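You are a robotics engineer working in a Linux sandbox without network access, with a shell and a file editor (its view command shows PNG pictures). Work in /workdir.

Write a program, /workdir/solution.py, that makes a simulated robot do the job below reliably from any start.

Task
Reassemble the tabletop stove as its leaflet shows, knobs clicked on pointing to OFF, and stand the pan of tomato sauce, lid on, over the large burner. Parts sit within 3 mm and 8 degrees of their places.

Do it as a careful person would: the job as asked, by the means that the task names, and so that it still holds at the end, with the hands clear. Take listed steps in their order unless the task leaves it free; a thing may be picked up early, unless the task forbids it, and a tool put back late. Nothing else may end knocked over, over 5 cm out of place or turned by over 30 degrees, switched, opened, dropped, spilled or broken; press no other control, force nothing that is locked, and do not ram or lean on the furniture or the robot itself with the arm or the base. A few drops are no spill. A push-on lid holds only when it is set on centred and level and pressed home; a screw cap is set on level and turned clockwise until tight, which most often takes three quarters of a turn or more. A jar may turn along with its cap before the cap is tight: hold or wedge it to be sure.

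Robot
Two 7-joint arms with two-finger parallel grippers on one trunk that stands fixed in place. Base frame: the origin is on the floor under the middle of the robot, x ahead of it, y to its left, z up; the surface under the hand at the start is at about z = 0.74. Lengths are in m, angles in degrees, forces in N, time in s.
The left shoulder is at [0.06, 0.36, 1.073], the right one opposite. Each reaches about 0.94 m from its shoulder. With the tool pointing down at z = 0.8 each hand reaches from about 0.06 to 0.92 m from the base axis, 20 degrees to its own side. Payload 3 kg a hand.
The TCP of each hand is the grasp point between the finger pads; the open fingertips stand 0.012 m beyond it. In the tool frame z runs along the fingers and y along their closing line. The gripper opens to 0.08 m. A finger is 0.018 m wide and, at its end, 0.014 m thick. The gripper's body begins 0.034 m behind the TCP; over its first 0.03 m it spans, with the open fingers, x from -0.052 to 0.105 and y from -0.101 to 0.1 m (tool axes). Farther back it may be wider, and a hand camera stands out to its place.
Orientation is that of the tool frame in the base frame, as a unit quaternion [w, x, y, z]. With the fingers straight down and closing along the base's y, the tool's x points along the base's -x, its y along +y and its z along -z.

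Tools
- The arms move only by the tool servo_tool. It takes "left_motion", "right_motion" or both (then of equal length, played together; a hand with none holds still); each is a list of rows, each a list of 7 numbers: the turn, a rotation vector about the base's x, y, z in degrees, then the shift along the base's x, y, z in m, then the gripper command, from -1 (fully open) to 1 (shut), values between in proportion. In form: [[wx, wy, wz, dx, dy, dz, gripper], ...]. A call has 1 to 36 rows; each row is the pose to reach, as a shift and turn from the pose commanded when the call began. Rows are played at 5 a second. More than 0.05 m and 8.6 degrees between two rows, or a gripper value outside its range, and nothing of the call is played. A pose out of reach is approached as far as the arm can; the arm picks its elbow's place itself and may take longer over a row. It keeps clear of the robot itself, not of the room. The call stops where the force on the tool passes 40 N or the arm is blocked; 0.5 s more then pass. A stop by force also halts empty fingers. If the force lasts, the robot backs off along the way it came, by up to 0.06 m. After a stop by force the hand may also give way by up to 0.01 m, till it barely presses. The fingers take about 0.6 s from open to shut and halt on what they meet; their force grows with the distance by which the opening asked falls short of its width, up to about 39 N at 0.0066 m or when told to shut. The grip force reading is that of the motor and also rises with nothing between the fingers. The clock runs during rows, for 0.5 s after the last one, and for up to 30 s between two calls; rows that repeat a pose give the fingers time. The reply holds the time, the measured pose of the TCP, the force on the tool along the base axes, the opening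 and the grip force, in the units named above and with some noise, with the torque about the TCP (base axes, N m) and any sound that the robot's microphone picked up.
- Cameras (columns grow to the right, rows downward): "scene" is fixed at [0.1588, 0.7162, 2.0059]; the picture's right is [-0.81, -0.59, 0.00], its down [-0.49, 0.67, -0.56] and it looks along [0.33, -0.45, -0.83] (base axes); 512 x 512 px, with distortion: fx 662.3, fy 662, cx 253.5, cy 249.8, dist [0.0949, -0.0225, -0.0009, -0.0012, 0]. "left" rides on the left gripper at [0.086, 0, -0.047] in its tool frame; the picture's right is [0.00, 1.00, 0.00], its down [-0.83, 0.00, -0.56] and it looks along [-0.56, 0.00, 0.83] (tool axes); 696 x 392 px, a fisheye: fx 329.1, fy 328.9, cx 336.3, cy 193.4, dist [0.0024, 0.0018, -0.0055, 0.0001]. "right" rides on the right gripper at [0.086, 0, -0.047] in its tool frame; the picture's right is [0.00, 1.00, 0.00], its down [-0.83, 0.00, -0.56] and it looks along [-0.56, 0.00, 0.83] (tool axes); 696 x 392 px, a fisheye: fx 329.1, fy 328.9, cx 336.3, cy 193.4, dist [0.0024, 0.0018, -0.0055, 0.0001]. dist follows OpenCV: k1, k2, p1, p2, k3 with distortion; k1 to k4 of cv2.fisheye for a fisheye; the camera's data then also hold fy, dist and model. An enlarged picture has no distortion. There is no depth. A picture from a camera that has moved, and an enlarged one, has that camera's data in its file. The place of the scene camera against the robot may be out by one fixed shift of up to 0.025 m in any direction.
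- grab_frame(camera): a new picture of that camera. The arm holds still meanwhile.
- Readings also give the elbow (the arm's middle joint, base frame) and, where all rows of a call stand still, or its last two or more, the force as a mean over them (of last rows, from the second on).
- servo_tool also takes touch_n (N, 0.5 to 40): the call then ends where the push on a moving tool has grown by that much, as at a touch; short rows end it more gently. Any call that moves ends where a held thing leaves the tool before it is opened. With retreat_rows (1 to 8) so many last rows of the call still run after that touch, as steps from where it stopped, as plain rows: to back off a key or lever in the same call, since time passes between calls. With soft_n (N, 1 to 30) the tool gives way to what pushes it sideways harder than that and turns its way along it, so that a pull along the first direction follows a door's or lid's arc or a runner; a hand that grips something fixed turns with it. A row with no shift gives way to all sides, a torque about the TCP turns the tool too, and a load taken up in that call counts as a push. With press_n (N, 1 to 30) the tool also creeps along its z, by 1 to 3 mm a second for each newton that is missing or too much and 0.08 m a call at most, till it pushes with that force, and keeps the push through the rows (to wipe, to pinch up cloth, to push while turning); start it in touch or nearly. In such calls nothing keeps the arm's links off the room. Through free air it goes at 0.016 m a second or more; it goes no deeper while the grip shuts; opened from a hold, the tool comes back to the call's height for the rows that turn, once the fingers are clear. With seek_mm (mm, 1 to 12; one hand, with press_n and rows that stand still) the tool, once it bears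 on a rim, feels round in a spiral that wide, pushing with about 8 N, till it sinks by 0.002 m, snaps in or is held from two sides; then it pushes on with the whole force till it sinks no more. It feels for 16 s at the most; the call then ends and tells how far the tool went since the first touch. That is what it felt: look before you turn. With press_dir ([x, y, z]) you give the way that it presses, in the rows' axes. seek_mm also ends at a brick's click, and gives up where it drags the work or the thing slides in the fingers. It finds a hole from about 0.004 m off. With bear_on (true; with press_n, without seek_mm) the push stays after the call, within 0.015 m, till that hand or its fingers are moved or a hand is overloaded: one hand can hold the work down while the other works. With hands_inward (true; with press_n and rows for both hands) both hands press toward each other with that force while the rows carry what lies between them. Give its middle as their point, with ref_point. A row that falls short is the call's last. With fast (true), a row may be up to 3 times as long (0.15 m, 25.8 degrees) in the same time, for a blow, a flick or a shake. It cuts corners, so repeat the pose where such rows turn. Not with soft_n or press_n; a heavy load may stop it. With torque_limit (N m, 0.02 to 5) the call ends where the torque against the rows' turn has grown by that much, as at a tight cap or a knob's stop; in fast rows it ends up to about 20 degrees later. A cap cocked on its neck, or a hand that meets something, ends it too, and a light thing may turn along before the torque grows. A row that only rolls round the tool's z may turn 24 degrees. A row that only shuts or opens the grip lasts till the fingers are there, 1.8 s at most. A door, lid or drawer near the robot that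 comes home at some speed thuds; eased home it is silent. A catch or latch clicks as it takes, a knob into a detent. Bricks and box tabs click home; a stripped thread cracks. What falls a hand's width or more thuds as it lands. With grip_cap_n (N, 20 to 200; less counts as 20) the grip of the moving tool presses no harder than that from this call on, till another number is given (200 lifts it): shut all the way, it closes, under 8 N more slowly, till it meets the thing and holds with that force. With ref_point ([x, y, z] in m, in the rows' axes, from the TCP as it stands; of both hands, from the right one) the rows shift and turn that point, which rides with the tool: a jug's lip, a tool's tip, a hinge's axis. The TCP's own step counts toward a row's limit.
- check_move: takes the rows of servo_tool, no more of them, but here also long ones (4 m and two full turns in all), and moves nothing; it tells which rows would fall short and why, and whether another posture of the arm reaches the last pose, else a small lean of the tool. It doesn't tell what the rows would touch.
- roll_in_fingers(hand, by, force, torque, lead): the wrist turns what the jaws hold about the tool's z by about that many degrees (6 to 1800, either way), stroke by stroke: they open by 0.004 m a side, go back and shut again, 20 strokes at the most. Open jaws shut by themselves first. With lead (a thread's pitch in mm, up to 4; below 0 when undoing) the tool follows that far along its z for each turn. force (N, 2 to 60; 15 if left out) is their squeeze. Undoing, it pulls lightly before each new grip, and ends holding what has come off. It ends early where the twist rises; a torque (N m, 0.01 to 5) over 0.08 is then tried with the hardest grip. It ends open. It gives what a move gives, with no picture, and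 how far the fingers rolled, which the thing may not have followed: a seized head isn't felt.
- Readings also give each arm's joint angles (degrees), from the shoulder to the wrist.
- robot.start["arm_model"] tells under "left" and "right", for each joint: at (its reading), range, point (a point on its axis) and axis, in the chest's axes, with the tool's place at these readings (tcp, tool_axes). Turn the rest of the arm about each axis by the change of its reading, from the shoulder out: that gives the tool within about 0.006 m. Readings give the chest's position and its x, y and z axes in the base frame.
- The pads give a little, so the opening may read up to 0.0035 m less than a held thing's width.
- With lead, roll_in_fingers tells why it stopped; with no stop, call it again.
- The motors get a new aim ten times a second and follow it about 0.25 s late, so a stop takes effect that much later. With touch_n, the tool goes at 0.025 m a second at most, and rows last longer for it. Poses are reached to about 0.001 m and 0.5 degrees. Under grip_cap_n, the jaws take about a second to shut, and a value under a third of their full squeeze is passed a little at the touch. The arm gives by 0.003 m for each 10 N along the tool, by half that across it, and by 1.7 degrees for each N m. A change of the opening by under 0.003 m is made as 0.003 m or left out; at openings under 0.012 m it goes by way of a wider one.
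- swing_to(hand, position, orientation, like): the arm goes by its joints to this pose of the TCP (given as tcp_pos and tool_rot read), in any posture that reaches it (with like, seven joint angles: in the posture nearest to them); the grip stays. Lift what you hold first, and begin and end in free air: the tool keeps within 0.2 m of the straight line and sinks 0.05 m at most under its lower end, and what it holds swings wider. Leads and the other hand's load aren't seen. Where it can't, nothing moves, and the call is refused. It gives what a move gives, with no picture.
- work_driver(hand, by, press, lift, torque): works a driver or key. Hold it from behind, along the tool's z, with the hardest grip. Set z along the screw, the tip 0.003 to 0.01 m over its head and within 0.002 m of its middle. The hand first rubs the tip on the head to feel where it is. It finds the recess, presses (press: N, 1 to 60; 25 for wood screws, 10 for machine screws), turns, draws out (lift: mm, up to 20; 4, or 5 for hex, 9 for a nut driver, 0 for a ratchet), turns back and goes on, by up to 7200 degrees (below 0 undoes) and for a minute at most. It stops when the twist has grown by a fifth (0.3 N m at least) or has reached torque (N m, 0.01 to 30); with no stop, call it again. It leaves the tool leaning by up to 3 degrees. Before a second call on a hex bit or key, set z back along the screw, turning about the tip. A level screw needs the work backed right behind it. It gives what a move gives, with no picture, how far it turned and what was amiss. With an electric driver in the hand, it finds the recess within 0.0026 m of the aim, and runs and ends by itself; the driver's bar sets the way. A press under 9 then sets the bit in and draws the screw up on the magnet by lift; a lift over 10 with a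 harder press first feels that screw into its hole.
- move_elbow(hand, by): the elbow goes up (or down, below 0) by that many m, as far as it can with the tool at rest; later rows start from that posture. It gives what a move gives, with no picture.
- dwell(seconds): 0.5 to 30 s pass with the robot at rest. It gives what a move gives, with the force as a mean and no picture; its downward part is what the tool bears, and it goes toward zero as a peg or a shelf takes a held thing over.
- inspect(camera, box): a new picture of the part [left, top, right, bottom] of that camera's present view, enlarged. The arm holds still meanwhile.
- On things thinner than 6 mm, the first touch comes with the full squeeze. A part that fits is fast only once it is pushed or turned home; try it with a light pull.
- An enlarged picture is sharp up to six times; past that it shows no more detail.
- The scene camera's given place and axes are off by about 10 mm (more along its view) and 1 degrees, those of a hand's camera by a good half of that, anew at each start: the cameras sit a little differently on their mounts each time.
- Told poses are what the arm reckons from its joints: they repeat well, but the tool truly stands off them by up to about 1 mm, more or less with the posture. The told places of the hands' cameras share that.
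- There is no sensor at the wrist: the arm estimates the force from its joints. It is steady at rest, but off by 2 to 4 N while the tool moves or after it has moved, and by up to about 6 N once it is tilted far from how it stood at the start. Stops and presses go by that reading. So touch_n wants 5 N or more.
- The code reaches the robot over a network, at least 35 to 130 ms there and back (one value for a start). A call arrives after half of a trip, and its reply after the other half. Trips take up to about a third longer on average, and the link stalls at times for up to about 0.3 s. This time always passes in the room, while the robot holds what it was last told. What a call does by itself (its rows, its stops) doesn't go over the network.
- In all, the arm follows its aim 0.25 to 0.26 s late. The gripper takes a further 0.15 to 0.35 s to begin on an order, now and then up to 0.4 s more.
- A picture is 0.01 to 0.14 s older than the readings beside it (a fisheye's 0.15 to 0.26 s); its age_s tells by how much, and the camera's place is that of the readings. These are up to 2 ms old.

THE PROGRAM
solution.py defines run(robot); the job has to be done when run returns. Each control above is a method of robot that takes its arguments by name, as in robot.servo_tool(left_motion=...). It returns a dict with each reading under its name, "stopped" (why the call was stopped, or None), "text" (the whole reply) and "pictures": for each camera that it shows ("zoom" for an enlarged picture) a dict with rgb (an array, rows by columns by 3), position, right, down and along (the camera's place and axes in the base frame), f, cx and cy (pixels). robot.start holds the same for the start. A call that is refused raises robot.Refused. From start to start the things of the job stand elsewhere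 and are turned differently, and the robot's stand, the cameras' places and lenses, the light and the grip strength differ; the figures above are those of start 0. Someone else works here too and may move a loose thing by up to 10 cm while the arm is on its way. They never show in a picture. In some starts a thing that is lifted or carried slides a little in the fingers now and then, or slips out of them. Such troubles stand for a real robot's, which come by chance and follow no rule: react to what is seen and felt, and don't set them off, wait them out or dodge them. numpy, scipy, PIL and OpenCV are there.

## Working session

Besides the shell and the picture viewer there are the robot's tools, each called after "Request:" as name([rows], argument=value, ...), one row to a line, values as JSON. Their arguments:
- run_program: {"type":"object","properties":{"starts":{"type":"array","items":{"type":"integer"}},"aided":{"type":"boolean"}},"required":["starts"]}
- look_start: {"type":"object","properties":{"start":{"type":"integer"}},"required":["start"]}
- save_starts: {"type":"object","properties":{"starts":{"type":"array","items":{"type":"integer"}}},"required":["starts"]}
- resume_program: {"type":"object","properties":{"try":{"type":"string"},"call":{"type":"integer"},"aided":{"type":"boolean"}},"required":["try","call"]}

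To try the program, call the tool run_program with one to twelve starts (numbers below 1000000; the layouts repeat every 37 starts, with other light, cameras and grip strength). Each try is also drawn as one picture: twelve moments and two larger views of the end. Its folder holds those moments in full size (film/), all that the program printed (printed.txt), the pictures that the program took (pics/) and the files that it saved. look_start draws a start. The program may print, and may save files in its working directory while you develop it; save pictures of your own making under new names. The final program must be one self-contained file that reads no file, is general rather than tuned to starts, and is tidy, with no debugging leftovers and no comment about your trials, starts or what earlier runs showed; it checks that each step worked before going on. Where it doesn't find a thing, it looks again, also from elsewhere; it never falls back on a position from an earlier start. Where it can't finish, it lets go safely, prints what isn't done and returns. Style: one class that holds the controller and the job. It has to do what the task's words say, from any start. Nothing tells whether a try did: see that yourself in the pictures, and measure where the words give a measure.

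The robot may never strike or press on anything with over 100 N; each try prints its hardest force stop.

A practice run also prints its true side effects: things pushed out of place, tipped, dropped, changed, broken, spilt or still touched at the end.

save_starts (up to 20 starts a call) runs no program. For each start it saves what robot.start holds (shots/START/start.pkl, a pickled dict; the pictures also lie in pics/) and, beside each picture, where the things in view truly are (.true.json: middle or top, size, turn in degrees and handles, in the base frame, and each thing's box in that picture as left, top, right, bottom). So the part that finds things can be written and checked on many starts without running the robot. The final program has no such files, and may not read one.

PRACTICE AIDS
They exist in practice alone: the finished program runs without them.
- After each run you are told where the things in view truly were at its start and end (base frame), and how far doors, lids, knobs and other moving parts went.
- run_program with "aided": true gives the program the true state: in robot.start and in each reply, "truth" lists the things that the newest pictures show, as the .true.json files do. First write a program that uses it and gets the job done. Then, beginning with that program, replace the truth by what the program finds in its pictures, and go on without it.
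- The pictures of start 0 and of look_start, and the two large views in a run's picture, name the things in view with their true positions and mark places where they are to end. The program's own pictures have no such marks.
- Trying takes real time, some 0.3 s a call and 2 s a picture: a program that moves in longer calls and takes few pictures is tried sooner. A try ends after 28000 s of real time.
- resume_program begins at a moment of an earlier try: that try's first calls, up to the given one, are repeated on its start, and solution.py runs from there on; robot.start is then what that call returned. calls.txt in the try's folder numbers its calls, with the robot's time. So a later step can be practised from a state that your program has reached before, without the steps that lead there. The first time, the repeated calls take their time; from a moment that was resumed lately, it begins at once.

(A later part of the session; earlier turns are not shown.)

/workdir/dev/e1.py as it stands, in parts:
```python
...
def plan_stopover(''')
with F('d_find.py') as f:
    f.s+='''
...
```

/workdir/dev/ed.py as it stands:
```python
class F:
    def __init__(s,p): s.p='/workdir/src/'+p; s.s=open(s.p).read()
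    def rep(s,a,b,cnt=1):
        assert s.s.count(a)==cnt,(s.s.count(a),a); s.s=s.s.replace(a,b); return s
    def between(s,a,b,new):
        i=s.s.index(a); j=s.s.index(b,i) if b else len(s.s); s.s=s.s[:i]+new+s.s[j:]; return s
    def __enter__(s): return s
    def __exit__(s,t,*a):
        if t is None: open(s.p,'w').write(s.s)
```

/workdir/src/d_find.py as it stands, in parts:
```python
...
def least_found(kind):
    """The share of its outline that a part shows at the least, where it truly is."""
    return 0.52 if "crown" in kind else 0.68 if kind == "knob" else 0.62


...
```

```bash
cd /workdir; cat src/a_geometry.py; cat dev/logwrap.py dev/build.sh
```

```text
"""Reassemble the tabletop stove as its leaflet shows and stand the lidded pan over the large burner.

Every part is found and measured with the hand cameras, by fitting the outline of its shape to
the pictures. Poses are 4 x 4 matrices in the base frame; lengths are in m, angles in degrees.
A hand's frame sits at its TCP, with z toward the wrist, y along the closing line and the camera
on its -x side. A stance is a pose as (x, y, z, yaw, pitch, roll).
"""
from contextlib import suppress
from itertools import pairwise, product
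from types import SimpleNamespace as Record

import cv2
import numpy as np
from numpy.linalg import inv, norm
from scipy.optimize import least_squares, linear_sum_assignment
from scipy.spatial.transform import Rotation

MM = 0.001
TABLE = 0.74
HANDS = ("left", "right")
UP = np.array([0.0, 0.0, 1.0])


# ---------------------------------------------------------------- poses

def frame(x=0.0, y=0.0, z=0.0, yaw=0.0, pitch=0.0, roll=0.0):
    """The pose, or array of poses, turned by yaw about z, then by roll about its own x and by pitch about its own y."""
    x, y, z, *angles = np.broadcast_arrays(x, y, z, yaw, pitch, roll)
    (c, cp, cr), (s, sp, sr), zero = np.cos(np.radians(angles)), np.sin(np.radians(angles)), np.zeros(x.shape)
    rows = [c * cp - s * sr * sp, -s * cr, c * sp + s * sr * cp, x,
            s * cp + c * sr * sp, c * cr, s * sp - c * sr * cp, y,
            -cr * sp, sr, cr * cp, z, zero, zero, zero, zero + 1]
    return np.stack(rows, -1).reshape(x.shape + (4, 4))


def stance_of(pose):
    yaw = np.arctan2(-pose[..., 0, 1], pose[..., 1, 1])
    pitch = np.arctan2(-pose[..., 2, 0], pose[..., 2, 2])
    roll = np.arcsin(np.clip(pose[..., 2, 1], -1, 1))
    return np.concatenate([pose[..., :3, 3], np.degrees(np.stack([yaw, pitch, roll], -1))], -1)


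def frame_of(stance):
    return frame(*np.moveaxis(stance, -1, 0))


def raised(pose, height, up=UP):
    return frame(*height * up) @ pose


def way_out(hand_pose):
    """The steepest direction in which open fingers can leave a part."""
    closing = hand_pose[:3, 1]
    return unit(UP - closing[2] * closing)


def twisted(twist):
    """The pose given by a shift and a rotation vector (radians)."""
    pose = frame(*twist[:3])
    pose[:3, :3] = Rotation.from_rotvec(twist[3:]).as_matrix()
    return pose


def twist_of(pose):
    return np.r_[pose[:3, 3], Rotation.from_matrix(pose[:3, :3]).as_rotvec()]


def apply(pose, points):
    """The points as placed by a pose, or by each of an array of poses."""
    shift = pose[:3, 3] if pose.ndim == 2 else pose[..., None, :3, 3]
    return points @ np.swapaxes(pose[..., :3, :3], -1, -2) + shift


def unit(vectors):
    return vectors / (norm(vectors, axis=-1, keepdims=True) + 1e-12)


def wrap(angle, period=360):
    return (angle + period / 2) % period - period / 2


def ramp(values, low, high):
    return np.clip((values - low) / (high - low), 0, 1)


def tilt_of(pose):
    return np.degrees(np.arccos(np.clip(pose[..., 2, 2], -1, 1)))


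# ---------------------------------------------------------------- shapes (their measures in mm)

def ring(radius, z, bore=0.0, top=None, at=(0, 0), marked=False):
    """An upright cylinder, cone or tube. The edges of a marked solid show inside the outline too."""
    return Record(radius=radius * MM, top=(top or radius) * MM, bore=bore * MM, z=np.multiply(z, MM),
                  pose=frame(at[0] * MM, at[1] * MM), marked=marked)


def bar(x, y, z, turn=0.0, marked=False):
    return Record(radius=None, x=np.multiply(x, MM), y=np.multiply(y, MM), z=np.multiply(z, MM),
                  pose=frame(yaw=turn), marked=marked)


def both_sides(x, y, z, **options):
    return [bar(x, y, z, **options), bar(x, (-y[1], -y[0]), z, **options)]


def placed(solids, pose):
    return [Record(**{**vars(solid), "pose": pose @ solid.pose}) for solid in solids]


def crown_shape(r):
    return [ring(r, (0, 14), bore=7.7, marked=True), ring(r - 6.9, (14, 18.6), bore=7.7, top=r - 7.8, marked=True),
            *both_sides((-r - 8.7, 1 - r), (3.3, 6.1), (0, 5.3), marked=True)]


def burner_shape(r, y):
    return [ring(52.4, (1.6, 1.6), at=(BURNER_X, y), marked=True),
            ring(r - 2.05, (4.1, 15.1), bore=7.4, at=(BURNER_X, y), marked=True),
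            ring(2.25, (3.7, 27.5), at=(BURNER_X - r - 5.5, y), marked=True)]


def spindle_shape(y):
    return [ring(7, (1.6, 1.6), at=(SPINDLE_X, y), marked=True), ring(2.92, (1.6, 13), at=(SPINDLE_X, y), marked=True),
            ring(3.85, (0, 0), at=(-74.1, y + 23.9), marked=True), ring(1.7, (0, 0), at=(-95.85, y + 13.5), marked=True)]


def hand_shape(gap):
    half = gap / MM / 2
    return [*both_sides((-9, 9), (half, half + 14), (-12, 0)), *both_sides((-10, 10), (half, half + 19), (0, 14)),
            *both_sides((-11, 11), (half, half + 27), (14, 34)),
            bar((-22, 22), (-102, 102), (34, 70)), bar((-30, 30), (-102, 102), (70, 110)),
            bar((30, 53), (-20, 20), (46, 88)), ring(21, (47, 92), at=(-97, 0)), ring(48, (110, 250))]


# The stove's frame lies in the middle of its top, with x toward its rear.
STOVE_HEIGHT = 50 * MM
BURNER_X, SPINDLE_X = 28, -74
SIZES = {"large": (30, 145), "medium": (25, 0), "small": (20, -145)}  # radius of the crown, y of the burner
BURNERS = {size: burner_shape(r, y) for size, (r, y) in SIZES.items()}
SPINDLES = {size: spindle_shape(y) for size, (r, y) in SIZES.items()}
FITTINGS = [solid for size in SIZES for solid in BURNERS[size] + SPINDLES[size]]
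STOVE = [bar((-105, 105), (-220, 220), (-50, 0))] + FITTINGS

# A part's frame lies in the middle of its underside.
SHAPES = {
    "stove": STOVE,
    "tube": [ring(6.95, (0.1, 29.2), bore=4.4, marked=True)],
    **{f"{size} crown": crown_shape(r) for size, (r, _) in SIZES.items()},
    **{f"{size} cap": [ring(r - 0.17, (0, 8.5))] for size, (r, _) in SIZES.items()},
    "knob": [ring(15.9, (0, 12.15)), bar((-14.25, 14.25), (-5.5, 5.5), (12.15, 23.5)),
             bar((0, 13.1), (-1.6, 1.6), (25, 25), marked=True)],
    "stand": [ring(60.35, (0, 6.9), bore=53.7)] + [
        bar(x, (-2.8, 2.8), z, turn) for turn in (45, 135, 225, 315)
        for x, z in (((54.6, 61), (6.9, 47)), ((18.4, 57.4), (44.4, 51)))],
    "pan": [ring(70.95, (21.4, 44.5), bore=66.7, marked=True), ring(68, (0, 21.4), top=70.95),
            bar((71, 91.5), (-8, 8), (35, 36.5)), bar((91.5, 178.7), (-9, 9), (28, 41))],
    "lid": [ring(71.55, (4.2, 8.1), bore=62.2), ring(13.75, (25.2, 36.8))],
}


def upended(solid, pose):
    """The other pose in which a plain cylinder fills the same room."""
    return pose @ frame(z=solid.z.sum(), pitch=180)


def edges(solids, eye=None, spacing=2 * MM):
    """Points along the edges of the solids, their tangents, and whether they are marked."""
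    points, tangents, marked = [], [], []
    for solid in solids:
        lines, circles = [], []
        if solid.radius:
            circles = [(solid.radius, solid.z[0]), (solid.top, solid.z[1])]
            circles += [(solid.bore, z) for z in solid.z if solid.bore]
            if eye is not None:
                x, y, _ = apply(inv(solid.pose), eye)
                spread = np.arccos(min(1, solid.radius / np.hypot(x, y)))
                for angle in np.arctan2(y, x) + np.array([-spread, spread]):
                    lines.append([(r * np.cos(angle), r * np.sin(angle), z) for r, z in circles[:2]])
        else:
            lines += [[(x, y, z) for x in solid.x] for y in solid.y for z in solid.z]
            lines += [[(x, y, z) for y in solid.y] for x in solid.x for z in solid.z]
            lines += [[(x, y, z) for z in solid.z] for x in solid.x for y in solid.y]
        own = []
        for r, z in dict.fromkeys(circles):
            angle = np.linspace(0, 2 * np.pi, int(np.clip(2 * np.pi * r / spacing, 20, 96)), endpoint=False)
            c, s = np.cos(angle), np.sin(angle)
            own.append(np.c_[r * c, r * s, z + 0 * c, -s, c, 0 * c])
        for start, end in np.array(lines):
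            count = min(int(norm(end - start) / spacing + 0.5), 24)
            steps = (np.arange(count)[:, None] + 0.5) / max(count, 1)
            own.append(np.c_[start + steps * (end - start), np.tile(unit(end - start), (count, 1))])
        own = np.vstack(own)
        points.append(apply(solid.pose, own[:, :3]))
        tangents.append(own[:, 3:] @ solid.pose[:3, :3].T)
        marked.append(np.full(len(own), solid.marked))
    return np.vstack(points), np.vstack(tangents), np.concatenate(marked)


def underside(solids, pose):
    """The height of the lowest point of the solids."""
    return apply(pose, edges(solids)[0])[:, 2].min()


def first_hit(solids, eye, points):
    """How far the rays from the eye through the points run before they meet a solid."""
    def slab(start, way, limits):
        one, other = (limits[0] - start) / way, (limits[1] - start) / way
        return np.minimum(one, other), np.maximum(one, other)

    def disc(start, way, radius):
        a, b = way[0] ** 2 + way[1] ** 2, start[:2] @ way[:2]
        square = b * b - a * (start[:2] @ start[:2] - radius ** 2)
        root = np.sqrt(np.maximum(square, 0))
        return np.where(square > 0, (-b - root) / a, np.inf), (root - b) / a

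    rays, nearest = unit(points - eye).T, np.full(len(points), np.inf)
    for solid in solids:
        start, way = (eye - solid.pose[:3, 3]) @ solid.pose[:3, :3], solid.pose[:3, :3].T @ rays + 1e-12
        enter, leave = slab(start[2], way[2], solid.z)
        if solid.radius:
            spans = [disc(start, way, min(solid.radius, solid.top))]
        else:
            spans = [slab(start[0], way[0], solid.x), slab(start[1], way[1], solid.y)]
        for into, out in spans:
            enter, leave = np.maximum(enter, into), np.minimum(leave, out)
        if solid.radius and solid.bore:
            into, out = disc(start, way, solid.bore)
            enter = np.where((into < enter) & (enter < out), out, enter)
        nearest = np.minimum(nearest, np.where((0 < enter) & (enter <= leave), enter, np.inf))
    return nearest


def skin(solids, spacing):
    """Points that cover the undersides and flanks of the solids."""
    points = []
    for solid in solids:
        limits = [(-solid.radius, solid.radius)] * 2 if solid.radius else [solid.x, solid.y]
        step = spacing * (1 + solid.z[0] / 0.04) if solid.z[0] > 0 else spacing
        axes = [np.linspace(low, high, int((high - low) / step) + 2) for low, high in [*limits, solid.z]]
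        grid = np.stack(np.meshgrid(*axes, indexing="ij"), -1)
        outer = np.ones(grid.shape[:3], bool)
        outer[1:-1, 1:-1, 1:] = False
        own = grid[outer]
        if solid.radius:
            own[:, :2] = unit(own[:, :2]) * abs(own[:, :2]).max(1, keepdims=True)
        points.append(apply(solid.pose, own))
    return np.vstack(points)


# ---------------------------------------------------------------- the arms

SHOULDERS = {"left": np.array([0.06, 0.36, 1.073]), "right": np.array([0.06, -0.36, 1.073])}
WRIST_TURN = {"left": (-209, 119), "right": (-119, 209)}  # of the hand's yaw against the forearm
UPPER_ARM, FOREARM, FOREARM_BEND = 0.3266, 0.3928, np.radians(12)
LEAST_SLACK = -0.3  # beyond this an arm does not get there


def posture(hand, poses):
    """How the arm takes these poses with its elbow up.

    Gives the hand's yaw counted the way the wrist turns, the places of wrist and elbow, and the
    slack: the least distance from a limit of the arm, in steps of 10 mm or 8 degrees.
    """
    shoulder, up, stance = SHOULDERS[hand], poses[..., :3, 2], stance_of(poses)
    flange = poses[..., :3, 3] + 0.207 * up
    offset = unit((flange - shoulder) * [1, 1, 0])
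    upright = tilt_of(poses) < 3
    for _ in range(6):
        wrist = flange - 0.088 * offset - shoulder
        reach, level = norm(wrist, axis=-1), unit(wrist * [1, 1, 0])
        bend = np.arccos(np.clip((reach ** 2 + FOREARM ** 2 - UPPER_ARM ** 2) / (2 * reach * FOREARM), -1, 1))
        slope = (np.arcsin(wrist[..., 2] / reach) - bend)[..., None]
        forearm = level * np.cos(slope - FOREARM_BEND) + np.sin(slope - FOREARM_BEND) * [0, 0, 1]
        along = (forearm * up).sum(-1)
        offset = np.where(upright[..., None], level, unit(forearm - along[..., None] * up))
    elbow = shoulder + wrist - FOREARM * (level * np.cos(slope) + np.sin(slope) * [0, 0, 1])
    low, high = WRIST_TURN[hand]
    middle = (low + high) / 2
    turn = -np.degrees(np.arctan2((offset * poses[..., :3, 1]).sum(-1), (offset * poses[..., :3, 0]).sum(-1)))
    turn = middle + wrap(turn - middle)
    heading = np.degrees(np.arctan2(level[..., 1], level[..., 0])) + turn
    kink = np.where(upright, 90, np.degrees(np.arccos(np.clip(-along, -1, 1))))
    outward = np.where((offset * level).sum(-1) > 0.2, np.inf, -1)
    slack = np.min([(0.716 - reach) / 0.01, (reach - 0.235) / 0.01, (high - 4 - turn) / 8, (turn - low - 4) / 8,
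                    (kink - 22) / 8, outward], 0)
    return Record(yaw=heading + wrap(stance[..., 3] - heading), wrist=shoulder + wrist, elbow=elbow, slack=slack)


def stance_for(hand, pose):
    stance = stance_of(pose)
    stance[..., 3] = posture(hand, pose).yaw
    return stance


# ---- development only: log of the calls
_run = run
np.set_printoptions(suppress=True, precision=3, linewidth=200, legacy="1.25")
def show(p): return np.r_[p[:3,3]*1000,np.degrees(np.arctan2(p[1,0],p[0,0])),tilt_of(p)].round(1)
_calls = []
def log(*a):
    with open("dbg.txt", "a") as f: print(f"[{len(_calls)}]", *a, file=f)
def dump(job, views, kind, point):
    import pickle
    things=[(t.kind,t.pose) for t in [job.stove,*job.parts] if t.pose is not None]
    V=[{k:v for k,v in vars(w).items() if k not in("image","blurred","rgb")} for w in views]
    calls=[i+1 for i,c in enumerate(_calls) if c[0]=="inspect"][-len(views):]
    pickle.dump(dict(views=V,calls=calls,kind=kind,point=point,things=things),open(f"loc_{len(_calls)}_{kind.replace(' ','')}.pkl","wb"))
DROPS = {}
log_ = log
def run(robot):
    import pickle, traceback
    log = _calls
    import random
    rnd = random.Random(int(robot.start["left_tcp_pos"][0]*1e4)+int(robot.start["right_tcp_pos"][1]*1e4)); state = dict(held=None, drop=False, count=0)
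    def inject(name, kw):
        held = job.held
        if name != "servo_tool" or not held or "touch_n" in kw: return None
        if state["held"] is not held:
            state.update(held=held, drop=rnd.random() < DROPS.get(held.part.kind.split()[-1], 0))
        key = [k for k in kw if k.endswith("_motion")][0]; rows = kw[key]
        if not state["drop"] or np.hypot(*rows[-1][3:5]) < 0.08 or tilt_of(held.origin) > 4 or held.origin[2,3] > TABLE+0.004: return None
        state["drop"] = False
        k = rnd.randrange(0, max(1, min(7, len(rows) - 3))); opened = max(-1, 1 - 2 * (held.gap + 0.012) / OPEN)
        r = dict(robot.servo_tool(**{key: rows[:k] + [row[:6] + [opened] for row in (rows[k:] + rows[-1:] * 4)[:4]]}))
        r["stopped"] = "INJECTED the held thing left the tool"
        return r
    class Logged:
        start = robot.start
        Refused = robot.Refused
        def __getattr__(self, name):
            def call(**kw):
                try:
                    r = inject(name, kw) or getattr(robot, name)(**kw)
                except robot.Refused as e:
                    log.append((name, kw, {"refused": str(e)})); raise
                s = dict(r)
                s["pictures"] = {c: {k: v for k, v in p.items() if k != "rgb"} for c, p in r.get("pictures", {}).items()}
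                log.append((name, kw, s))
                return r
            return call
    if DROPS.get("misturn"):
        plain, done = StoveJob.slide_in, []
        def slide_in(self, place):
            if "crown" not in place.kind or place.kind in done: return plain(self, place)
            done.append(place.kind); pose = place.pose; place.pose = pose @ frame(yaw=rnd.choice([-1, 1]) * rnd.uniform(6, 10)); log_("MISTURN")
            try: return plain(self, place)
            finally: place.pose = pose
        StoveJob.slide_in = slide_in
    if DROPS.get("topple"):
        plain_put, toppled = StoveJob.put, []
        def put(self, place):
            if place.kind.split()[-1] != DROPS["topple"] or any(p is place for p in toppled): return plain_put(self, place)
            toppled.append(place); maps = self.obstacles()
            for _ in range(300):
                x, y = rnd.uniform(0.45, 0.85), rnd.uniform(-0.3, 0.13)
                pose = frame(x, y, max(heights_under(maps[-1], np.array([x, y])), TABLE) + 0.06, rnd.uniform(-180, 180), 42)
                if effort(self.hand, pose[None], 0.03, maps)[0][0] < 2: break
            self.travel(pose, rest=2); self.held = None; self.set_grip(self.gap() + 0.02); self.suspect(self.pose()[:3, 3]); log_("TOPPLE", show(pose))
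            raise Trouble("toppled")
        StoveJob.put = put
    if DROPS.get("steps"):
        import itertools
        whole = StoveJob.leaflet
        StoveJob.leaflet = lambda self: itertools.islice(whole(self), DROPS["steps"])
    try:
        job = StoveJob(Logged()); job.run()
    except Exception:
        import traceback
        with open('dbg.txt','a') as f: traceback.print_exc(file=f)
        print(traceback.format_exc()[-300:])
    finally:
        import resource, time; log_("peak MB", resource.getrusage(resource.RUSAGE_SELF).ru_maxrss // 1024, "cpu", round(time.process_time()))
        pickle.dump((robot.start, log), open("log.pkl", "wb"))
#!/bin/bash
cd /workdir
if [ "$1" = clean ]; then cat src/[a-z]_*.py | grep -v '# dbg$' > solution.py; else cat src/[a-z]_*.py dev/logwrap.py > solution.py; fi
if [ "$1" = drop ]; then echo "DROPS = dict($2)" >> solution.py; fi
python3 -c "import ast;ast.parse(open('solution.py').read())"; wc -l solution.py
```

```bash
cd /workdir; for d in runs/02[2-6]*; do if [ "$d" != runs/026_start235 ]; then grep -H "located tube" $d/dbg.txt 2>/dev/null | sed 's/runs.//; s/.dbg.txt:/ /' | cut -c1-100; fi; done | awk '$NF>0.5' | head -60; cat src/e_plan.py; python dev/sum.py runs/026_start235 | head -30
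```

```text
022_start211 [190] located tube [ 596.9   31.3  793.5 -146.5    2.8] 0.77
022_start211 [215] located tube [ 619.6 -114.1  796.8  -63.1    4.8] 0.61
022_start211 [238] located tube [ 618.7 -112.7  793.9 -140.2    3.6] 0.85
022_start211 [606] located tube [ 636.4 -257.4  810.6  -52.3   89.3] 0.74
022_start212 [261] located tube [ 632.9 -294.9  811.6   -6.2   89.7] 0.8
022_start213 [155] located tube [676.5  60.1 812.  120.7  87.3] 0.76
023_start211 [152] located tube [597.2  30.9 793.4  45.9   0.5] 0.74
023_start211 [296] located tube [ 618.7 -113.8  793.1   62.7    1.8] 0.78
023_start212 [153] located tube [635.8  13.2 812.3  73.1  89.8] 0.82
024_start225 [99] located tube [837.9  -6.5 746.2 -64.7  89.6] 0.81
024_start225 [123] located tube [837.8  -6.2 746.3 114.6  90.2] 0.85
024_start225 [130] located tube [837.7  -6.3 746.4 -64.5  90.2] 0.83
024_start225 [136] located tube [837.4  -6.2 746.4 -65.2  89.4] 0.81
024_start225 [142] located tube [838.   -6.2 746.2 115.5  89.6] 0.83
024_start225 [148] located tube [837.8  -6.6 746.6 -65.   89.5] 0.84
024_start225 [155] located tube [837.5  -6.3 746.3 115.5  89.7] 0.83
024_start225 [161] located tube [837.6  -6.5 746.7 118.1  89.3] 0.83
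024_start225 [167] located tube [837.6  -6.1 746.6 119.1  89.5] 0.83
024_start225 [173] located tube [837.6  -6.1 746.1 -66.4  89.2] 0.82
024_start225 [179] located tube [837.5  -6.4 747.  -65.2  89.9] 0.83
024_start225 [185] located tube [837.7  -6.6 746.4 -64.9  89.5] 0.83
024_start225 [191] located tube [837.5  -6.5 746.6 114.8  89.7] 0.84
024_start225 [197] located tube [837.5  -6.6 746.6 -64.7  89.4] 0.83
024_start225 [203] located tube [837.7  -6.  746.7 115.1  89.2] 0.82
024_start225 [209] located tube [837.7  -6.2 746.7 -65.5  89.5] 0.83
025_start225 [58] located tube [ 697.    53.4  799.6 -161.5   86.5] 0.73
025_start225 [109] located tube [781.5   9.5 740.  162.6   0.7] 0.83
025_start225 [126] located tube [ 664.8 -105.2  805.6  176.5    0.4] 0.78
025_start225 [165] located tube [ 552.1 -167.9  790.1 -150.7    0.5] 0.84
025_start225 [237] located tube [701.3  12.1 790.6 159.    0.5] 0.83
025_start225 [273] located tube [ 482.5 -108.8  745.6 -136.3   88.9] 0.8
025_start225 [301] located tube [693.4  80.4 796.3 -84.7  89.3] 0.79
025_start225 [353] located tube [565.2  27.1 789.9 108.    0.9] 0.73
025_start226 [57] located tube [ 749.8   27.3  739.9 -178.2    0.9] 0.87
025_start226 [74] located tube [732.1  86.4 740.2  14.8   0.4] 0.86
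025_start227 [77] located tube [ 661.9 -225.1  793.7    0.7    0.3] 0.84
025_start228 [56] located tube [ 689.3  157.2  740.4 -115.2    0.2] 0.91
025_start228 [75] located tube [673.4 118.5 740.3 105.3   0.7] 0.85
025_start228 [94] located tube [787.8  -5.3 740.5 174.2   0.5] 0.88
025_start228 [110] located tube [788.1  -4.4 740.3 133.7   0.3] 0.9
025_start228 [130] located tube [ 660.7 -171.2  790.5  -75.8    0.6] 0.78
025_start228 [164] located tube [ 421.9 -207.4  746.1  174.2   89.8] 0.77
025_start228 [195] located tube [528.6 105.2 790.5 -98.8   0.8] 0.78
025_start228 [228] located tube [462.8  28.5 746.5  93.7  89.9] 0.77
025_start228 [347] located tube [491.5 162.  740.4  38.8   0.1] 0.91
025_start228 [368] located tube [563.6  95.5 790.4 138.7   0.7] 0.8
025_start229 [57] located tube [733.4   2.9 790.2  26.7   0.3] 0.84
025_start229 [113] located tube [685.7  30.8 806.1 149.4   0.4] 0.82
025_start230 [77] located tube [716.4 -53.3 789.9 114.9   0.4] 0.92
025_start230 [114] located tube [ 567.7 -178.7  789.9  -80.3    0.6] 0.76
026_start231 [59] located tube [ 574.9   30.3  796.2 -126.7   89.9] 0.8
026_start231 [112] located tube [ 566.2  -19.3  796.2 -168.9   89.3] 0.79
026_start231 [271] located tube [ 457.4 -162.5  746.4 -100.6   89.6] 0.85
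026_start232 [60] located tube [ 557.3 -203.4  795.7  -10.8   88.1] 0.85
026_start232 [133] located tube [ 776.6 -183.7  746.9 -167.    90.2] 0.9
026_start232 [222] located tube [455.4 -63.  746.2 159.   89.2] 0.87
026_start233 [61] located tube [562.  -19.6 795.9  67.7  80.8] 0.79
026_start233 [129] located tube [814.6  78.5 746.6 120.7  88.4] 0.83
026_start233 [221] located tube [725.    3.6 746.8 109.   90. ] 0.88
026_start234 [58] located tube [518.7  67.7 795.7 140.7  88.6] 0.74


# ---------------------------------------------------------------- choosing grips

HOVER = 0.07
FINGER_PLAY = 8 * MM  # how much wider than a part the fingers come down
FROM_TIP = frame(-9 * MM, 0, 12 * MM)  # the hand's frame as seen from the fingertips' lower edge when it leans
ON_FLANK = frame(-7 * MM, 0, 14.6 * MM, 0, 90)  # the frame under the middle of a lying tube, in its own
LITTLE_CARE = 0.25
PITCHES = (-8, -4, 0, 4, 8, 12, 16, 20, 25, 30, 35, 40)
SIDELONG = (64, 67, 70)  # pitches from which the hand can also take a part that lies on its side


def grips(width, low, yaws=(0,), cost=0.0, pitches=PITCHES, at=(0, 0), lean=3, stiff=1.0, lead=0, within=np.eye(4)):
    """Ways to hold a part: the hand's poses in the part's frame, and what each costs.

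    The fingers close on a width at a spot given by radius and bearing, their lowest corner low above
    the part's underside. The stiffer the grip, the less the hand likes any pitch but its lean. As it
    pitches, it bears on the part up to lead nearer to that corner. These lengths are in mm.
    """
    yaw, pitch = (np.ravel(values) for values in np.meshgrid(yaws, pitches))
    sine = np.sin(np.radians(pitch))
    tip = frame(at[0] * MM, 0, (low + (9 - lead * abs(sine)) * abs(sine)) * MM, yaw, pitch)
    return Record(width=width * MM, poses=within @ frame(yaw=at[1]) @ tip @ frame(-lead * MM * sine, 0, 12 * MM),
                  cost=cost + stiff * ((pitch - lean) / 25) ** 2)


def crown_grips(r):
    """Best is a grip that shows the fork to the camera and leaves the wrist some play; none may pinch the fork itself."""
    beside = np.arange(-50, 51, 10)
    return [grips(2 * r, 2, beside, lean=9), grips(2 * r, 2, beside + 180, cost=6), grips(2 * r, 7, np.arange(0, 360, 10), cost=12),
            grips(2 * r, 1.5, np.arange(125, 236, 5), cost=10, pitches=(28, 31, 34, 37), lead=-6)]


GRIPS = {
    "tube": [grips(14, 14.5, lead=10), grips(14, 17, (0, 180), cost=12, at=(5, 0)), grips(14, 12, cost=30, pitches=SIDELONG),
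             *(grips(width, low, (yaw, yaw + 180), cost=30 + 2 * low, lead=10, within=ON_FLANK)
               for width, low, yaw in ((14, 1.5, 0), (14, 4, 0), (29.2, 2, 90), (29.2, 7, 90)))],
    **{f"{size} crown": crown_grips(r) for size, (r, _) in SIZES.items()},
    **{f"{size} cap": [grips(2 * r, 1.5, stiff=2, lead=10), grips(2 * r, 4, cost=8)] for size, (r, _) in SIZES.items()},
    "knob": [grips(11.2, 15.2, (0, 180)), grips(28.5, 15.2, (-90, 90), cost=3),
             grips(31.8, 2.5, np.arange(0, 360, 15), cost=30, pitches=SIDELONG)],
    "stand": [grips(6, 40.5, (180,), at=(40, 45)), grips(6, 40.5, cost=0.5, pitches=(*PITCHES, 50, 60, 70), at=(40, 45))],
    "pan": [grips(20, 16, pitches=(33,), at=(92, 0), stiff=0)],
    "lid": [grips(27.5, 23)],
}


def effort(hand, poses, width, maps):
    """What it costs to have the open hand at these poses, infinite where it cannot be, and its yaw there."""
    arm, lifted = posture(hand, poses), posture(hand, raised(poses, HOVER))
    slack = np.minimum(arm.slack, lifted.slack)
    able = (slack > 0) & (abs(arm.yaw - lifted.yaw) < 1) & (tilt_of(poses) < max(SIDELONG) + 2)
    able[able] = clearance(maps, frame(*arm.wrist[able].T), skin([ring(45, (-45, 0))], 0.02)) > 0
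    corners = skin(hand_shape(width + FINGER_PLAY), 0.02)
    able[able] = (apply(poses[able], corners)[..., 2] > TABLE - 1.5 * MM + 6 * MM * (corners[:, 2] > 0.03)).all(1)
    room = clearance(maps, poses[able], skin(hand_shape(width + FINGER_PLAY), 4 * MM))
    sight = clearance(maps, poses[able], np.linspace(MOUNT[:3, 3], (-0.035, 0, 0.01), 12))
    cost = np.full(slack.shape, np.inf)
    cost[able] = np.where(room > 0, 3 * MM / (room + 1e-9), np.inf) + 1.5 * (sight == 0)
    return cost + np.maximum(2 - slack, 0) ** 2 / 3 + abs(stance_of(poses)[..., 5]) / 6, arm.yaw


def load_points(kind, hold, gap):
    """Points that cover a hand and the part that it holds."""
    return np.vstack([skin(hand_shape(gap), 6 * MM), apply(hold, skin(SHAPES[kind], 6 * MM))])


def plan_carry(kind, origin, target, maps, care=1.0):
    """The best way to take a part from one pose to another in one grip: the hand and its two poses.

    The less care the target calls for, the less it matters how good the grip is.
    """
    turns = frame(yaw=np.arange(0, 360, SYMMETRY.get(kind, 10)))
    options = []
    for hand, ways in product(HANDS, GRIPS[kind]):
        takes, puts = (pose @ turns @ ways.poses[:, None] for pose in (origin, target))
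        (take, take_yaw), (put, put_yaw) = (effort(hand, poses, ways.width, maps) for poses in (takes, puts))
        cost = care * ways.cost[:, None, None] + take[:, :, None] + put[:, None] + abs(take_yaw[:, :, None] - put_yaw[:, None]) / 200
        cost += norm(target[:3, 3] - origin[:3, 3])
        for way, i, j in zip(*np.unravel_index(np.argsort(cost, None)[:4], cost.shape)):
            options.append(Record(cost=cost[way, i, j], hand=hand, width=ways.width, take=takes[way, i], put=puts[way, j],
                                  origin=origin, target=target, turn=turns[j] @ inv(turns[i])))
    for option in sorted((option for option in options if option.cost < np.inf), key=lambda option: option.cost):
        ends = [stance_for(option.hand, raised(pose, 0.03)) for pose in (option.take, option.put)]
        if best_route(option.hand, *ends, maps, load_points(kind, inv(option.take) @ origin, option.width)).reachable:
            return option
    return Record(cost=np.inf)


def roomy(kind, poses, maps):
    """Those of the poses in which a part has plenty of room round it."""
    return poses[clearance(maps, raised(poses, 0.015), skin(SHAPES[kind], 6 * MM)) == MARGINS[-1]]


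def table_spots(kind, yaw, origin, maps):
    """Spots on the table for a part: at its origin, and some free ones that are handy for the arms."""
    grid = frame(*np.meshgrid(np.arange(0.4, 0.8, 0.02), np.arange(-0.5, 0.45, 0.02)), TABLE, yaw).reshape(-1, 4, 4)
    spots, handy = [np.r_[origin[:2, 3], TABLE]], (0.42, origin[1, 3] / 2, TABLE)
    for spot in sorted(roomy(kind, grid, maps)[:, :3, 3], key=lambda spot: norm(spot - handy)):
        if len(spots) < 6 and norm(spots - spot, axis=1).min() > 0.12:
            spots.append(spot)
    return spots


def plan_stopover(kind, origin, target, spots, maps):
    """The best carry to one of the spots from where one more carry gets the part to its target."""
    best = Record(cost=np.inf)
    for spot in spots:
        second = plan_carry(kind, spot, target, maps)
        if second.cost < best.cost:
            first = plan_carry(kind, origin, spot, maps, LITTLE_CARE)
            if first.cost + second.cost < best.cost:
                best = Record(**{**vars(first), "cost": first.cost + second.cost})
    return best


def best_push(poses, cost, results, maps):
    """The best of the runs of poses that shut fingers could follow, with the hand for it and its result."""
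    options = []
    for hand in HANDS:
        own, yaw = effort(hand, poses, -FINGER_PLAY, maps)
        own = np.where(abs(np.diff(yaw)).max(1) < 90, own.max(1) + cost, np.inf)
        options.append(Record(cost=own.min(), hand=hand, poses=poses[own.argmin()], result=results[own.argmin()]))
    return min(options, key=lambda option: option.cost)


def plan_swing(pan, turn, maps, maps_with_pan):
    """The best way to push the pan's handle round by an angle."""
    side = np.sign(turn)
    radius, slant, pitch = (np.ravel(values) for values in np.meshgrid(
        np.arange(90, 165, 10) * MM, np.arange(-50, 51, 10), np.arange(1, 41, 3)))
    # The fingers' lowest edge passes 8 mm under the handle's top, 4 mm clear of its side.
    clear = (13 + 14 * abs(np.sin(np.radians(slant))) + 8 * np.tan(np.radians(pitch))) * MM
    ways = frame(radius, -side * clear, 33 * MM, side * 90 + slant, pitch) @ FROM_TIP
    poses = pan @ frame(yaw=np.linspace(0, turn + 2 * side, 6)) @ ways[:, None]
    cost = 15 * (0.16 - radius) + abs(slant) / 40 + pitch / 50
    cost[clearance(maps_with_pan, raised(poses[:, 0], 8 * MM), skin(hand_shape(0), 4 * MM)) == 0] = np.inf
    return best_push(poses, cost, [pan @ frame(yaw=turn)] * len(poses), maps)


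def plan_draw(pan, maps):
    """The best way to draw the pan nearer, the fingers hooked just inside its rim and well above the sauce."""
    bearings = np.arange(120, 241, 15)
    toward = frame(*pan[:3, 3], bearings)
    poses = toward[:, None] @ frame(np.linspace(45, 100, 6) * MM, 0, 35 * MM, 0, 20) @ FROM_TIP
    results = toward @ frame(39 * MM) @ inv(toward) @ pan
    free = clearance(maps, results, skin(SHAPES["pan"], 6 * MM)) > 0
    return best_push(poses, np.where(free, abs(bearings - 180) / 60, np.inf), results, maps)


def plan_push(pan, maps, maps_with_pan):
    """The way to push the pan so that a hand can take it by its handle, if it needs that and there is one."""
    turns, (ways,) = np.arange(-60, 61, 3), GRIPS["pan"]
    poses = pan @ frame(yaw=turns) @ ways.poses[0]
    cost = np.min([effort(hand, poses, ways.width, maps)[0] for hand in HANDS], 0) + abs(turns) / 60 + 0.8 * (turns != 0)
    best = turns[cost.argmin()] if cost.min() < np.inf else 0
    plans = [plan_swing(pan, turn, maps, maps_with_pan) for turn in (best, 0.7 * best, 0.4 * best) if abs(turn) >= 3]
    if cost[turns == 0] == np.inf:
        plans.append(plan_draw(pan, maps))
    return next((plan for plan in plans if plan.cost < np.inf), None)
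== runs/026_start235 782 calls; checks 2 max xy 0.3 min found 0.88 jams 3 seeks 0
   [50] TROUBLE toppled 
      [72]    hold [-0.4  0.1 -0.8] [ 0.3 -4.3 -1.2] 0.8 52
   [102] TROUBLE toppled 
      [150]    hold [-0.7  0.1 -0.3] [ 0.  -8.2  0.9] 0.79 51
   [233] TROUBLE cannot find the tube 
   [290] TROUBLE toppled 
   [352] TROUBLE something has been moved 
   [474] TROUBLE cannot find the tube 
   [560] TROUBLE cannot find the tube 
   [574] TROUBLE there is no way to carry the tube 
   [652] TROUBLE something has been moved 
   [770]    miss [-2.5 -0.5  4.9] [-0.1  0.3 -0.3] 
   [771] TROUBLE something is in the way of the tube 
```

```bash
cd /workdir; python3 - <<'E'
import glob,re,collections
ab=collections.defaultdict(list); st=collections.defaultdict(list); fo=collections.defaultdict(list)
for f in sorted(glob.glob('runs/02[0-6]*/dbg.txt')):
    if '026_start235' in f: continue
    kind=None
    for l in open(f):
        m=re.match(r'\[\d+\] \d+s ([a-z ]+) \[',l)
        if m: kind=m.group(1)
        m=re.match(r'\[\d+\]    above \[.*\] ([\d.]+) (\d+)',l)
        if m: ab[kind].append((float(m.group(1)),f[5:17]))
        m=re.match(r'\[(\d+)\]    still ([a-z ]+) (True|False) \[.*\] [\d.]+ ([\d.]+) (\d+)',l)
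        if m and int(m.group(5))>100: st[m.group(2)].append((float(m.group(4)),m.group(3),f[5:17],m.group(1)))
        m=re.match(r'\[(\d+)\] found ([a-z ]+) \[.*\] ([\d.]+) ([\d.]+)',l)
        if m: fo[m.group(2)].append((float(m.group(4)),float(m.group(3)),f[5:17],m.group(1)))
print('above', sorted(ab['tube'])[:14])
print('still', sorted(st['tube'])[:14])
for k in fo: print(k, len(fo[k]), sorted(fo[k])[:4], min(x[1] for x in fo[k]))
E
```

```text
above [(0.62, '021_start211'), (0.64, '023_start212'), (0.66, '025_start225'), (0.67, '020_start200'), (0.67, '025_start230'), (0.67, '026_start234'), (0.68, '020_start202'), (0.68, '022_start211'), (0.68, '024_start215'), (0.68, '024_start216'), (0.68, '025_start228'), (0.68, '026_start234'), (0.69, '022_start212'), (0.69, '022_start213')]
still [(0.28, 'True', '021_start211', '322'), (0.31, 'True', '022_start213', '155'), (0.36, 'True', '021_start212', '838'), (0.39, 'True', '021_start212', '497'), (0.4, 'True', '021_start212', '582'), (0.41, 'True', '021_start212', '667'), (0.41, 'True', '022_start211', '606'), (0.41, 'True', '023_start212', '153'), (0.42, 'True', '021_start211', '848'), (0.42, 'True', '021_start212', '322'), (0.42, 'True', '022_start212', '261'), (0.43, 'True', '021_start212', '407'), (0.43, 'True', '021_start212', '754'), (0.44, 'True', '021_start211', '870')]
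lid 85 [(0.51, 0.84, '021_start212', '40'), (0.51, 0.84, '021_start212', '747'), (0.52, 0.85, '021_start212', '490'), (0.53, 0.85, '021_start212', '315')] 0.79
medium cap 85 [(0.43, 0.77, '021_start211', '725'), (0.45, 0.79, '021_start211', '614'), (0.46, 0.78, '023_start211', '146'), (0.46, 0.79, '021_start211', '505')] 0.77
knob 258 [(0.31, 0.72, '021_start211', '505'), (0.32, 0.72, '023_start211', '146'), (0.33, 0.74, '021_start211', '725'), (0.33, 0.75, '021_start211', '614')] 0.66
large cap 86 [(0.41, 0.74, '021_start211', '725'), (0.45, 0.77, '023_start211', '146'), (0.45, 0.78, '021_start211', '614'), (0.46, 0.78, '021_start211', '505')] 0.74
small cap 85 [(0.44, 0.8, '022_start211', '599'), (0.44, 0.8, '023_start211', '146'), (0.44, 0.81, '021_start211', '614'), (0.45, 0.83, '021_start211', '725')] 0.8
tube 135 [(0.3, 0.6, '020_start203', '40'), (0.3, 0.64, '025_start229', '40'), (0.31, 0.61, '025_start225', '40'), (0.31, 0.62, '021_start212', '40')] 0.6
stand 256 [(0.27, 0.83, '021_start212', '831'), (0.27, 0.83, '023_start212', '147'), (0.28, 0.78, '020_start202', '170'), (0.28, 0.84, '021_start212', '198')] 0.78
large crown 54 [(0.23, 0.7, '021_start211', '189'), (0.23, 0.72, '022_start211', '184'), (0.24, 0.68, '024_start224', '40'), (0.28, 0.74, '020_start209', '40')] 0.68
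small crown 77 [(0.2, 0.68, '024_start225', '40'), (0.21, 0.68, '024_start215', '40'), (0.22, 0.66, '025_start225', '40'), (0.23, 0.66, '024_start222', '40')] 0.66
pan 85 [(0.18, 0.57, '023_start211', '146'), (0.19, 0.56, '025_start230', '40'), (0.19, 0.57, '020_start206', '40'), (0.19, 0.57, '022_start211', '40')] 0.56
medium crown 72 [(0.2, 0.68, '025_start225', '40'), (0.2, 0.69, '024_start224', '40'), (0.21, 0.68, '020_start209', '40'), (0.21, 0.69, '024_start225', '40')] 0.66
```

```bash
cd /workdir; cat src/b_vision.py; python3 -m pyflakes --version 2>&1 | head -1
```

```text
# ---------------------------------------------------------------- seeing

MOUNT = frame(-0.086, 0, 0.047, 0, 55.8) @ np.array([[0, 0, 1, 0], [1, 0, 0, 0], [0, 1, 0, 0], [0, 0, 0, 1.0]])
RESTING = (5 * MM, 5 * MM, 1 * MM, 0.1, 0.1, 20)  # how far a pose may be off: x, y, z and the turns about them
SEATED = (3 * MM, 3 * MM, 1 * MM, 2, 2, 5)
ANYHOW = (5 * MM, 5 * MM, 5 * MM, 10, 10, 10)
IN_HAND = (1 * MM, 0.7 * MM, 1.5 * MM, 1.5, 4, 4)


def view_of(picture, hand_pose, mount, gap):
    """A hand camera's picture, as logarithms of brightness and colour, with what it takes to measure in it."""
    rgb = picture["rgb"].astype(np.float32)
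    red, green, blue = np.moveaxis(np.log(rgb + 0.12 * rgb.mean() + 2), -1, 0)
    fisheye = picture.get("model") == "fisheye"
    return Record(image=np.dstack([(red + green + blue) / 3, 1.2 * (red - blue), 1.2 * (red - green)]), rgb=picture["rgb"],
                  focal=np.array([picture["f"], picture.get("fy", picture["f"])]),
                  centre=np.array([picture["cx"], picture["cy"]]) - ((0.55, 0.8) if fisheye else 0.5),
                  lens=np.array(picture["dist"][:4]) if fisheye else None,
                  hand=hand_pose, camera=hand_pose @ mount, fingers=hand_shape(gap)[:6], blurred={})


def project(view, points):
    local = (points - view.camera[:3, 3]) @ view.camera[:3, :3]
    if view.lens is None:
        return local[..., :2] / np.maximum(local[..., 2:], 1e-3) * view.focal + view.centre
    off_axis = norm(local[..., :2], axis=-1, keepdims=True) + 1e-9
    angle = np.minimum(np.arctan2(off_axis, local[..., 2:]), 1.5)
    angle = angle * np.polyval([*view.lens[::-1], 1], angle ** 2)
    return local[..., :2] / off_axis * angle * view.focal + view.centre


def in_picture(view, pixels):
    height, width = view.image.shape[:2]
    inside = ((pixels > 3) & (pixels < (width - 4, height - 4))).all(-1)
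    return inside if view.lens is None else inside & (norm(pixels - view.centre, axis=-1) < 0.47 * width)


def pixel_size(view, point):
    return norm(point - view.camera[:3, 3]) / view.focal[0]


def sample(view, points, blur=0.0):
    """The picture's values at a two-way array of points, blurred over that many pixels."""
    level = int(round(2 * np.log2(max(blur, 0.7))))
    if level not in view.blurred:
        view.blurred[level] = cv2.GaussianBlur(view.image, (0, 0), 2 ** (level / 2))
    pixels = project(view, points).astype(np.float32)
    return cv2.remap(view.blurred[level], pixels[..., 0], pixels[..., 1], cv2.INTER_LINEAR,
                     borderMode=cv2.BORDER_REPLICATE)


def outline(view, solids, pose, others=()):
    """The points of a shape's edges that the view should show, and the direction across the edge at each."""
    camera = view.camera[:3, 3]
    eye = apply(inv(pose), camera)
    points, tangents, marked = edges(solids, eye)
    across = unit(np.cross(tangents, points - eye))
    beside = first_hit(solids, eye, np.vstack([points, points + 0.4 * MM * across, points - 0.4 * MM * across]))
    straight, left, right = beside.reshape(3, -1)
    keep = (straight > norm(points - eye, axis=1) - 0.4 * MM) & (marked | np.isinf(left) | np.isinf(right))
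    points, across = apply(pose, points[keep]), across[keep] @ pose[:3, :3].T
    keep = in_picture(view, project(view, points))
    for other, other_pose in [(view.fingers, view.hand), *others]:
        if keep.any():
            both = np.vstack([points[keep] + 0.8 * MM * across[keep], points[keep] - 0.8 * MM * across[keep]])
            hit = first_hit(other, apply(inv(other_pose), camera), apply(inv(other_pose), both))
            keep[keep] = (hit > norm(both - camera, axis=1) - 2 * MM).reshape(2, -1).all(0)
    return points[keep], across[keep]


def contrast(view, points, across, step):
    """From 0 to 1, how clear an edge the picture has at these points."""
    step = max(step, pixel_size(view, points.reshape(-1, 3).mean(0)))
    blur = 0.5 * step / pixel_size(view, points.reshape(-1, 3).mean(0))
    change = norm(sample(view, points + step * across, blur) - sample(view, points - step * across, blur), axis=-1)
    return change ** 2 / (change ** 2 + 0.25 ** 2)


def best_shift(views, solids, pose, reach, others=(), axes=np.eye(3)[:2]):
    """The pose, slid along two axes by up to reach to where its outline meets most edges."""
    steps = np.linspace(-reach, reach, 25)
    shifts = np.stack(np.meshgrid(steps, steps), -1).reshape(-1, 1, 2) @ axes
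    score = -norm(shifts[:, 0], axis=1) / reach * 0.01
    for view in views:
        points, across = outline(view, solids, pose, others)
        every = len(points) // 200 + 1
        if len(points):
            score += contrast(view, points[::every] + shifts, across[::every], reach / 12).mean(1)
    return frame(*shifts[score.argmax(), 0]) @ pose


def best_turn(views, solids, pose, turns, others=()):
    """The pose, turned by that of the angles at which its outline meets most edges."""
    def score(turn):
        total = 0
        for view in views:
            points, across = outline(view, solids, pose @ frame(yaw=turn), others)
            if len(points):
                total += (contrast(view, points[None], across, 0.8 * MM) - 0.3).sum()
        return total
    return pose @ frame(yaw=max(turns, key=score))


def edge_offsets(view, points, across, reach):
    """How far across from each point the picture's edge lies, and from 0 to 1 how clear it is."""
    pixel = pixel_size(view, points.mean(0))
    step = max(reach / 12, 0.7 * pixel)
    count = max(int(round(reach / step)), 4)
    offsets = np.arange(-count - 1, count + 2) * step
    profile = sample(view, points[:, None] + offsets[:, None] * across[:, None], 0.8 * step / pixel)
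    slope = norm(profile[:, 2:] - profile[:, :-2], axis=-1)
    offsets, rows = offsets[1:-1], np.arange(len(points))
    peaks = np.pad((slope[:, 1:-1] >= slope[:, :-2]) & (slope[:, 1:-1] > slope[:, 2:]), ((0, 0), (1, 1)))
    best = (peaks * np.sqrt(slope) * np.exp(-0.8 * (offsets / offsets[-1]) ** 2))[:, 1:-1].argmax(1) + 1
    before, peak, after = (slope[rows, best + i] for i in (-1, 0, 1))
    fine = np.clip(0.5 * (after - before) / np.maximum(2 * peak - before - after, 1e-6), -0.5, 0.5)
    return offsets[best] + fine * step, peaks[rows, best] * peak ** 2 / (peak ** 2 + 0.06 ** 2)


def fit(views, solids, pose, spread=RESTING, others=(), reaches=(2.5, 1.5, 1.0, 0.7, 0.5), pivot=None):
    """Settle a shape's outline onto the edges in the views.

    The spread tells how far the pose may be off, along and about the axes of the pivot (level ones
    at the shape if there is none). Gives the pose, the share of the outline that was found, the number
    of points looked for, and the information that the pictures hold about the pose.
    """
    pivot = frame(*pose[:3, 3]) if pivot is None else pivot
    prior = np.diag(np.r_[spread[:3], np.radians(spread[3:])] ** -2)
    shape_in_pivot, twist = inv(pivot) @ pose, np.zeros(6)
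    for reach in np.multiply(reaches, MM):
        rows, offsets, clear, noise = [np.zeros((0, 6))], [[]], [[]], [[]]
        moved = pivot @ twisted(twist)
        for view in views:
            points, across = outline(view, solids, moved @ shape_in_pivot, others)
            if len(points):
                offset, strength = edge_offsets(view, points, across, reach)
                way = across @ moved[:3, :3]
                rows.append(np.c_[way, np.cross(apply(inv(moved), points), way)])
                offsets.append(offset)
                clear.append(strength)
                noise.append(np.full(len(points), max(0.2 * reach, 0.6 * pixel_size(view, points.mean(0)))))
        rows, offsets, clear, noise = (np.concatenate(part) for part in (rows, offsets, clear, noise))
        change = np.zeros(6)
        for scale in (3, 2, 1, 1, 1):
            miss = (offsets - rows @ change) / noise
            weighted = rows.T * clear / (1 + (miss / scale) ** 2) / noise ** 2 / 8
            information = weighted @ rows
            change = np.linalg.solve(information + prior, weighted @ offsets - prior @ twist)
        twist += change
    found = (clear * np.exp(-(miss / 3) ** 2)).sum() / max(len(clear), 1)
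    return Record(pose=pivot @ twisted(twist) @ shape_in_pivot, found=found, points=len(clear), information=information)


def recheck_turn(views, kind, found, reach, spread, others=(), pivot=None):
    """Only its fork shows how a crown is turned: fit it again at its best turn within reach, and keep the better fit."""
    if "crown" not in kind:
        return found
    turned = best_turn(views, SHAPES[kind], found.pose, range(-reach, reach + 1), others)
    again = fit(views, SHAPES[kind], turned, spread, others, pivot=pivot)
    return again if again.found > found.found + 0.025 else found


def fit_held(view, kind, hold):
    """Fit a part between the fingers, where it may have slid down, swivelled or turned since it was last seen."""
    solids = SHAPES[kind]
    best = fit([view], solids, view.hand @ hold, IN_HAND, pivot=view.hand)
    to_beat, axes = best.found + 0.08, np.array([UP, 0.25 * view.hand[:3, 0]])
    for swivel in range(-18, 19, 6):
        guess = best_shift([view], solids, raised(view.hand, -3 * MM) @ frame(pitch=swivel) @ hold, 6 * MM, axes=axes)
        other = fit([view], solids, guess, IN_HAND, pivot=view.hand)
        if other.found > to_beat and other.points > 0.8 * best.points:
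            best, to_beat = other, other.found
    return recheck_turn([view], kind, best, 15, IN_HAND, pivot=view.hand)


def fit_stove(view, guess):
    """Fit the stove in the view of a camera whose place on its mount is not known well yet."""
    guesses = [best_shift([view], FITTINGS, frame(z=height * MM) @ guess, 0.03) for height in range(-18, 19, 6)]
    fits = [fit([view], FITTINGS, pose, (0.01, 0.01, 0.01, 1, 1, 3), reaches=(5, 4, 3, 2.5, 1.5, 1, 0.7, 0.5)) for pose in guesses]
    return max(fits, key=lambda one: one.found)


def calibrate(views, fits):
    """The correction to a camera's mount that makes all views agree on where the stove is, and that pose."""
    play = np.diag(np.r_[[0.25 * MM] * 3, [np.radians(0.06)] * 3] ** 2)
    weights = [np.linalg.cholesky(inv(inv(one.information + np.eye(6)) + play)).T for one in fits]

    def misfit(x):
        correction, stove = twisted(x[:6]), fits[0].pose @ twisted(x[6:])
        seen = [view.camera @ correction @ inv(view.camera) @ one.pose for view, one in zip(views, fits)]
        errors = [weight @ twist_of(inv(stove) @ pose) for weight, pose in zip(weights, seen)]
        level = np.r_[(stove[2, 3] - TABLE - STOVE_HEIGHT) / (0.3 * MM), stove[2, :2] / 0.002]
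        return np.concatenate([*errors, level, x[:6] / 0.02])

    result = least_squares(misfit, np.zeros(12), loss="soft_l1", f_scale=2.0, x_scale=1e-3)
    return twisted(result.x[:6]), fits[0].pose @ twisted(result.x[6:]), np.sqrt(np.mean(result.fun ** 2))
python3.13: No module named pyflakes
```

```bash
cd /workdir; python3 - <<'E'
import sys; sys.path.insert(0,'dev')
from ed import F
with F('d_find.py') as f:
    f.rep('''return 0.52 if "crown" in kind else 0.68 if kind == "knob" else 0.62''','''return 0.52 if "crown" in kind else 0.67 if kind in ("tube", "knob") else 0.62''')
E
dev/build.sh; cp -r src bak/v9_src; python3 - <<'E'
import ast,re,collections
s=open('/workdir/solution.py').read().split('# ---- development only')[0]
s='\n'.join(l for l in s.split('\n') if not l.endswith('# dbg'))
t=ast.parse(s)
names=collections.Counter(re.findall(r'[A-Za-z_]\w*',s))
for n in ast.walk(t):
    if isinstance(n,(ast.FunctionDef,ast.ClassDef)) and names[n.name]<2: print('unused def',n.name)
    if isinstance(n,ast.Name) and isinstance(n.ctx,ast.Store) and names[n.id]<2: print('unused name',n.id,n.lineno)
    if isinstance(n,ast.keyword) and n.arg and names[n.arg]<2: print('kw once',n.arg,n.lineno)
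    if isinstance(n,ast.alias) and names[n.asname or n.name]<2: print('import',n.name)
for fn in ast.walk(t):
    if isinstance(fn,ast.FunctionDef):
        st={n.id for n in ast.walk(fn) if isinstance(n,ast.Name) and isinstance(n.ctx,ast.Store)}|{a.arg for a in fn.args.args}
        ld={n.id for n in ast.walk(fn) if isinstance(n,ast.Name) and isinstance(n.ctx,ast.Load)}
        if st-ld-{'_','self'}: print(fn.name,st-ld-{'_','self'})
print(max(len(l) for l in s.split('\n')), [ (i,len(l)) for i,l in enumerate(s.split('\n')) if len(l)>130])
for a in ['rgb','elbow','wrist','information','losses','blocked','sounds','pitches','origin']: print(a,names[a])
E
```

```text
1810 solution.py
unused def __init__
kw once borderMode 343
kw once loss 489
kw once f_scale 489
kw once x_scale 489
kw once touch_n 1108
kw once endpoint 185
kw once indexing 240
kw once default 1564
kw once position 1037
kw once orientation 1038
kw once initial 1620
137 [(472, 131), (724, 133), (820, 132), (868, 133), (964, 135), (966, 134), (1525, 135), (1565, 134), (1700, 137)]
rgb 6
elbow 5
wrist 12
information 6
losses 4
blocked 3
sounds 5
pitches 11
origin 21
```

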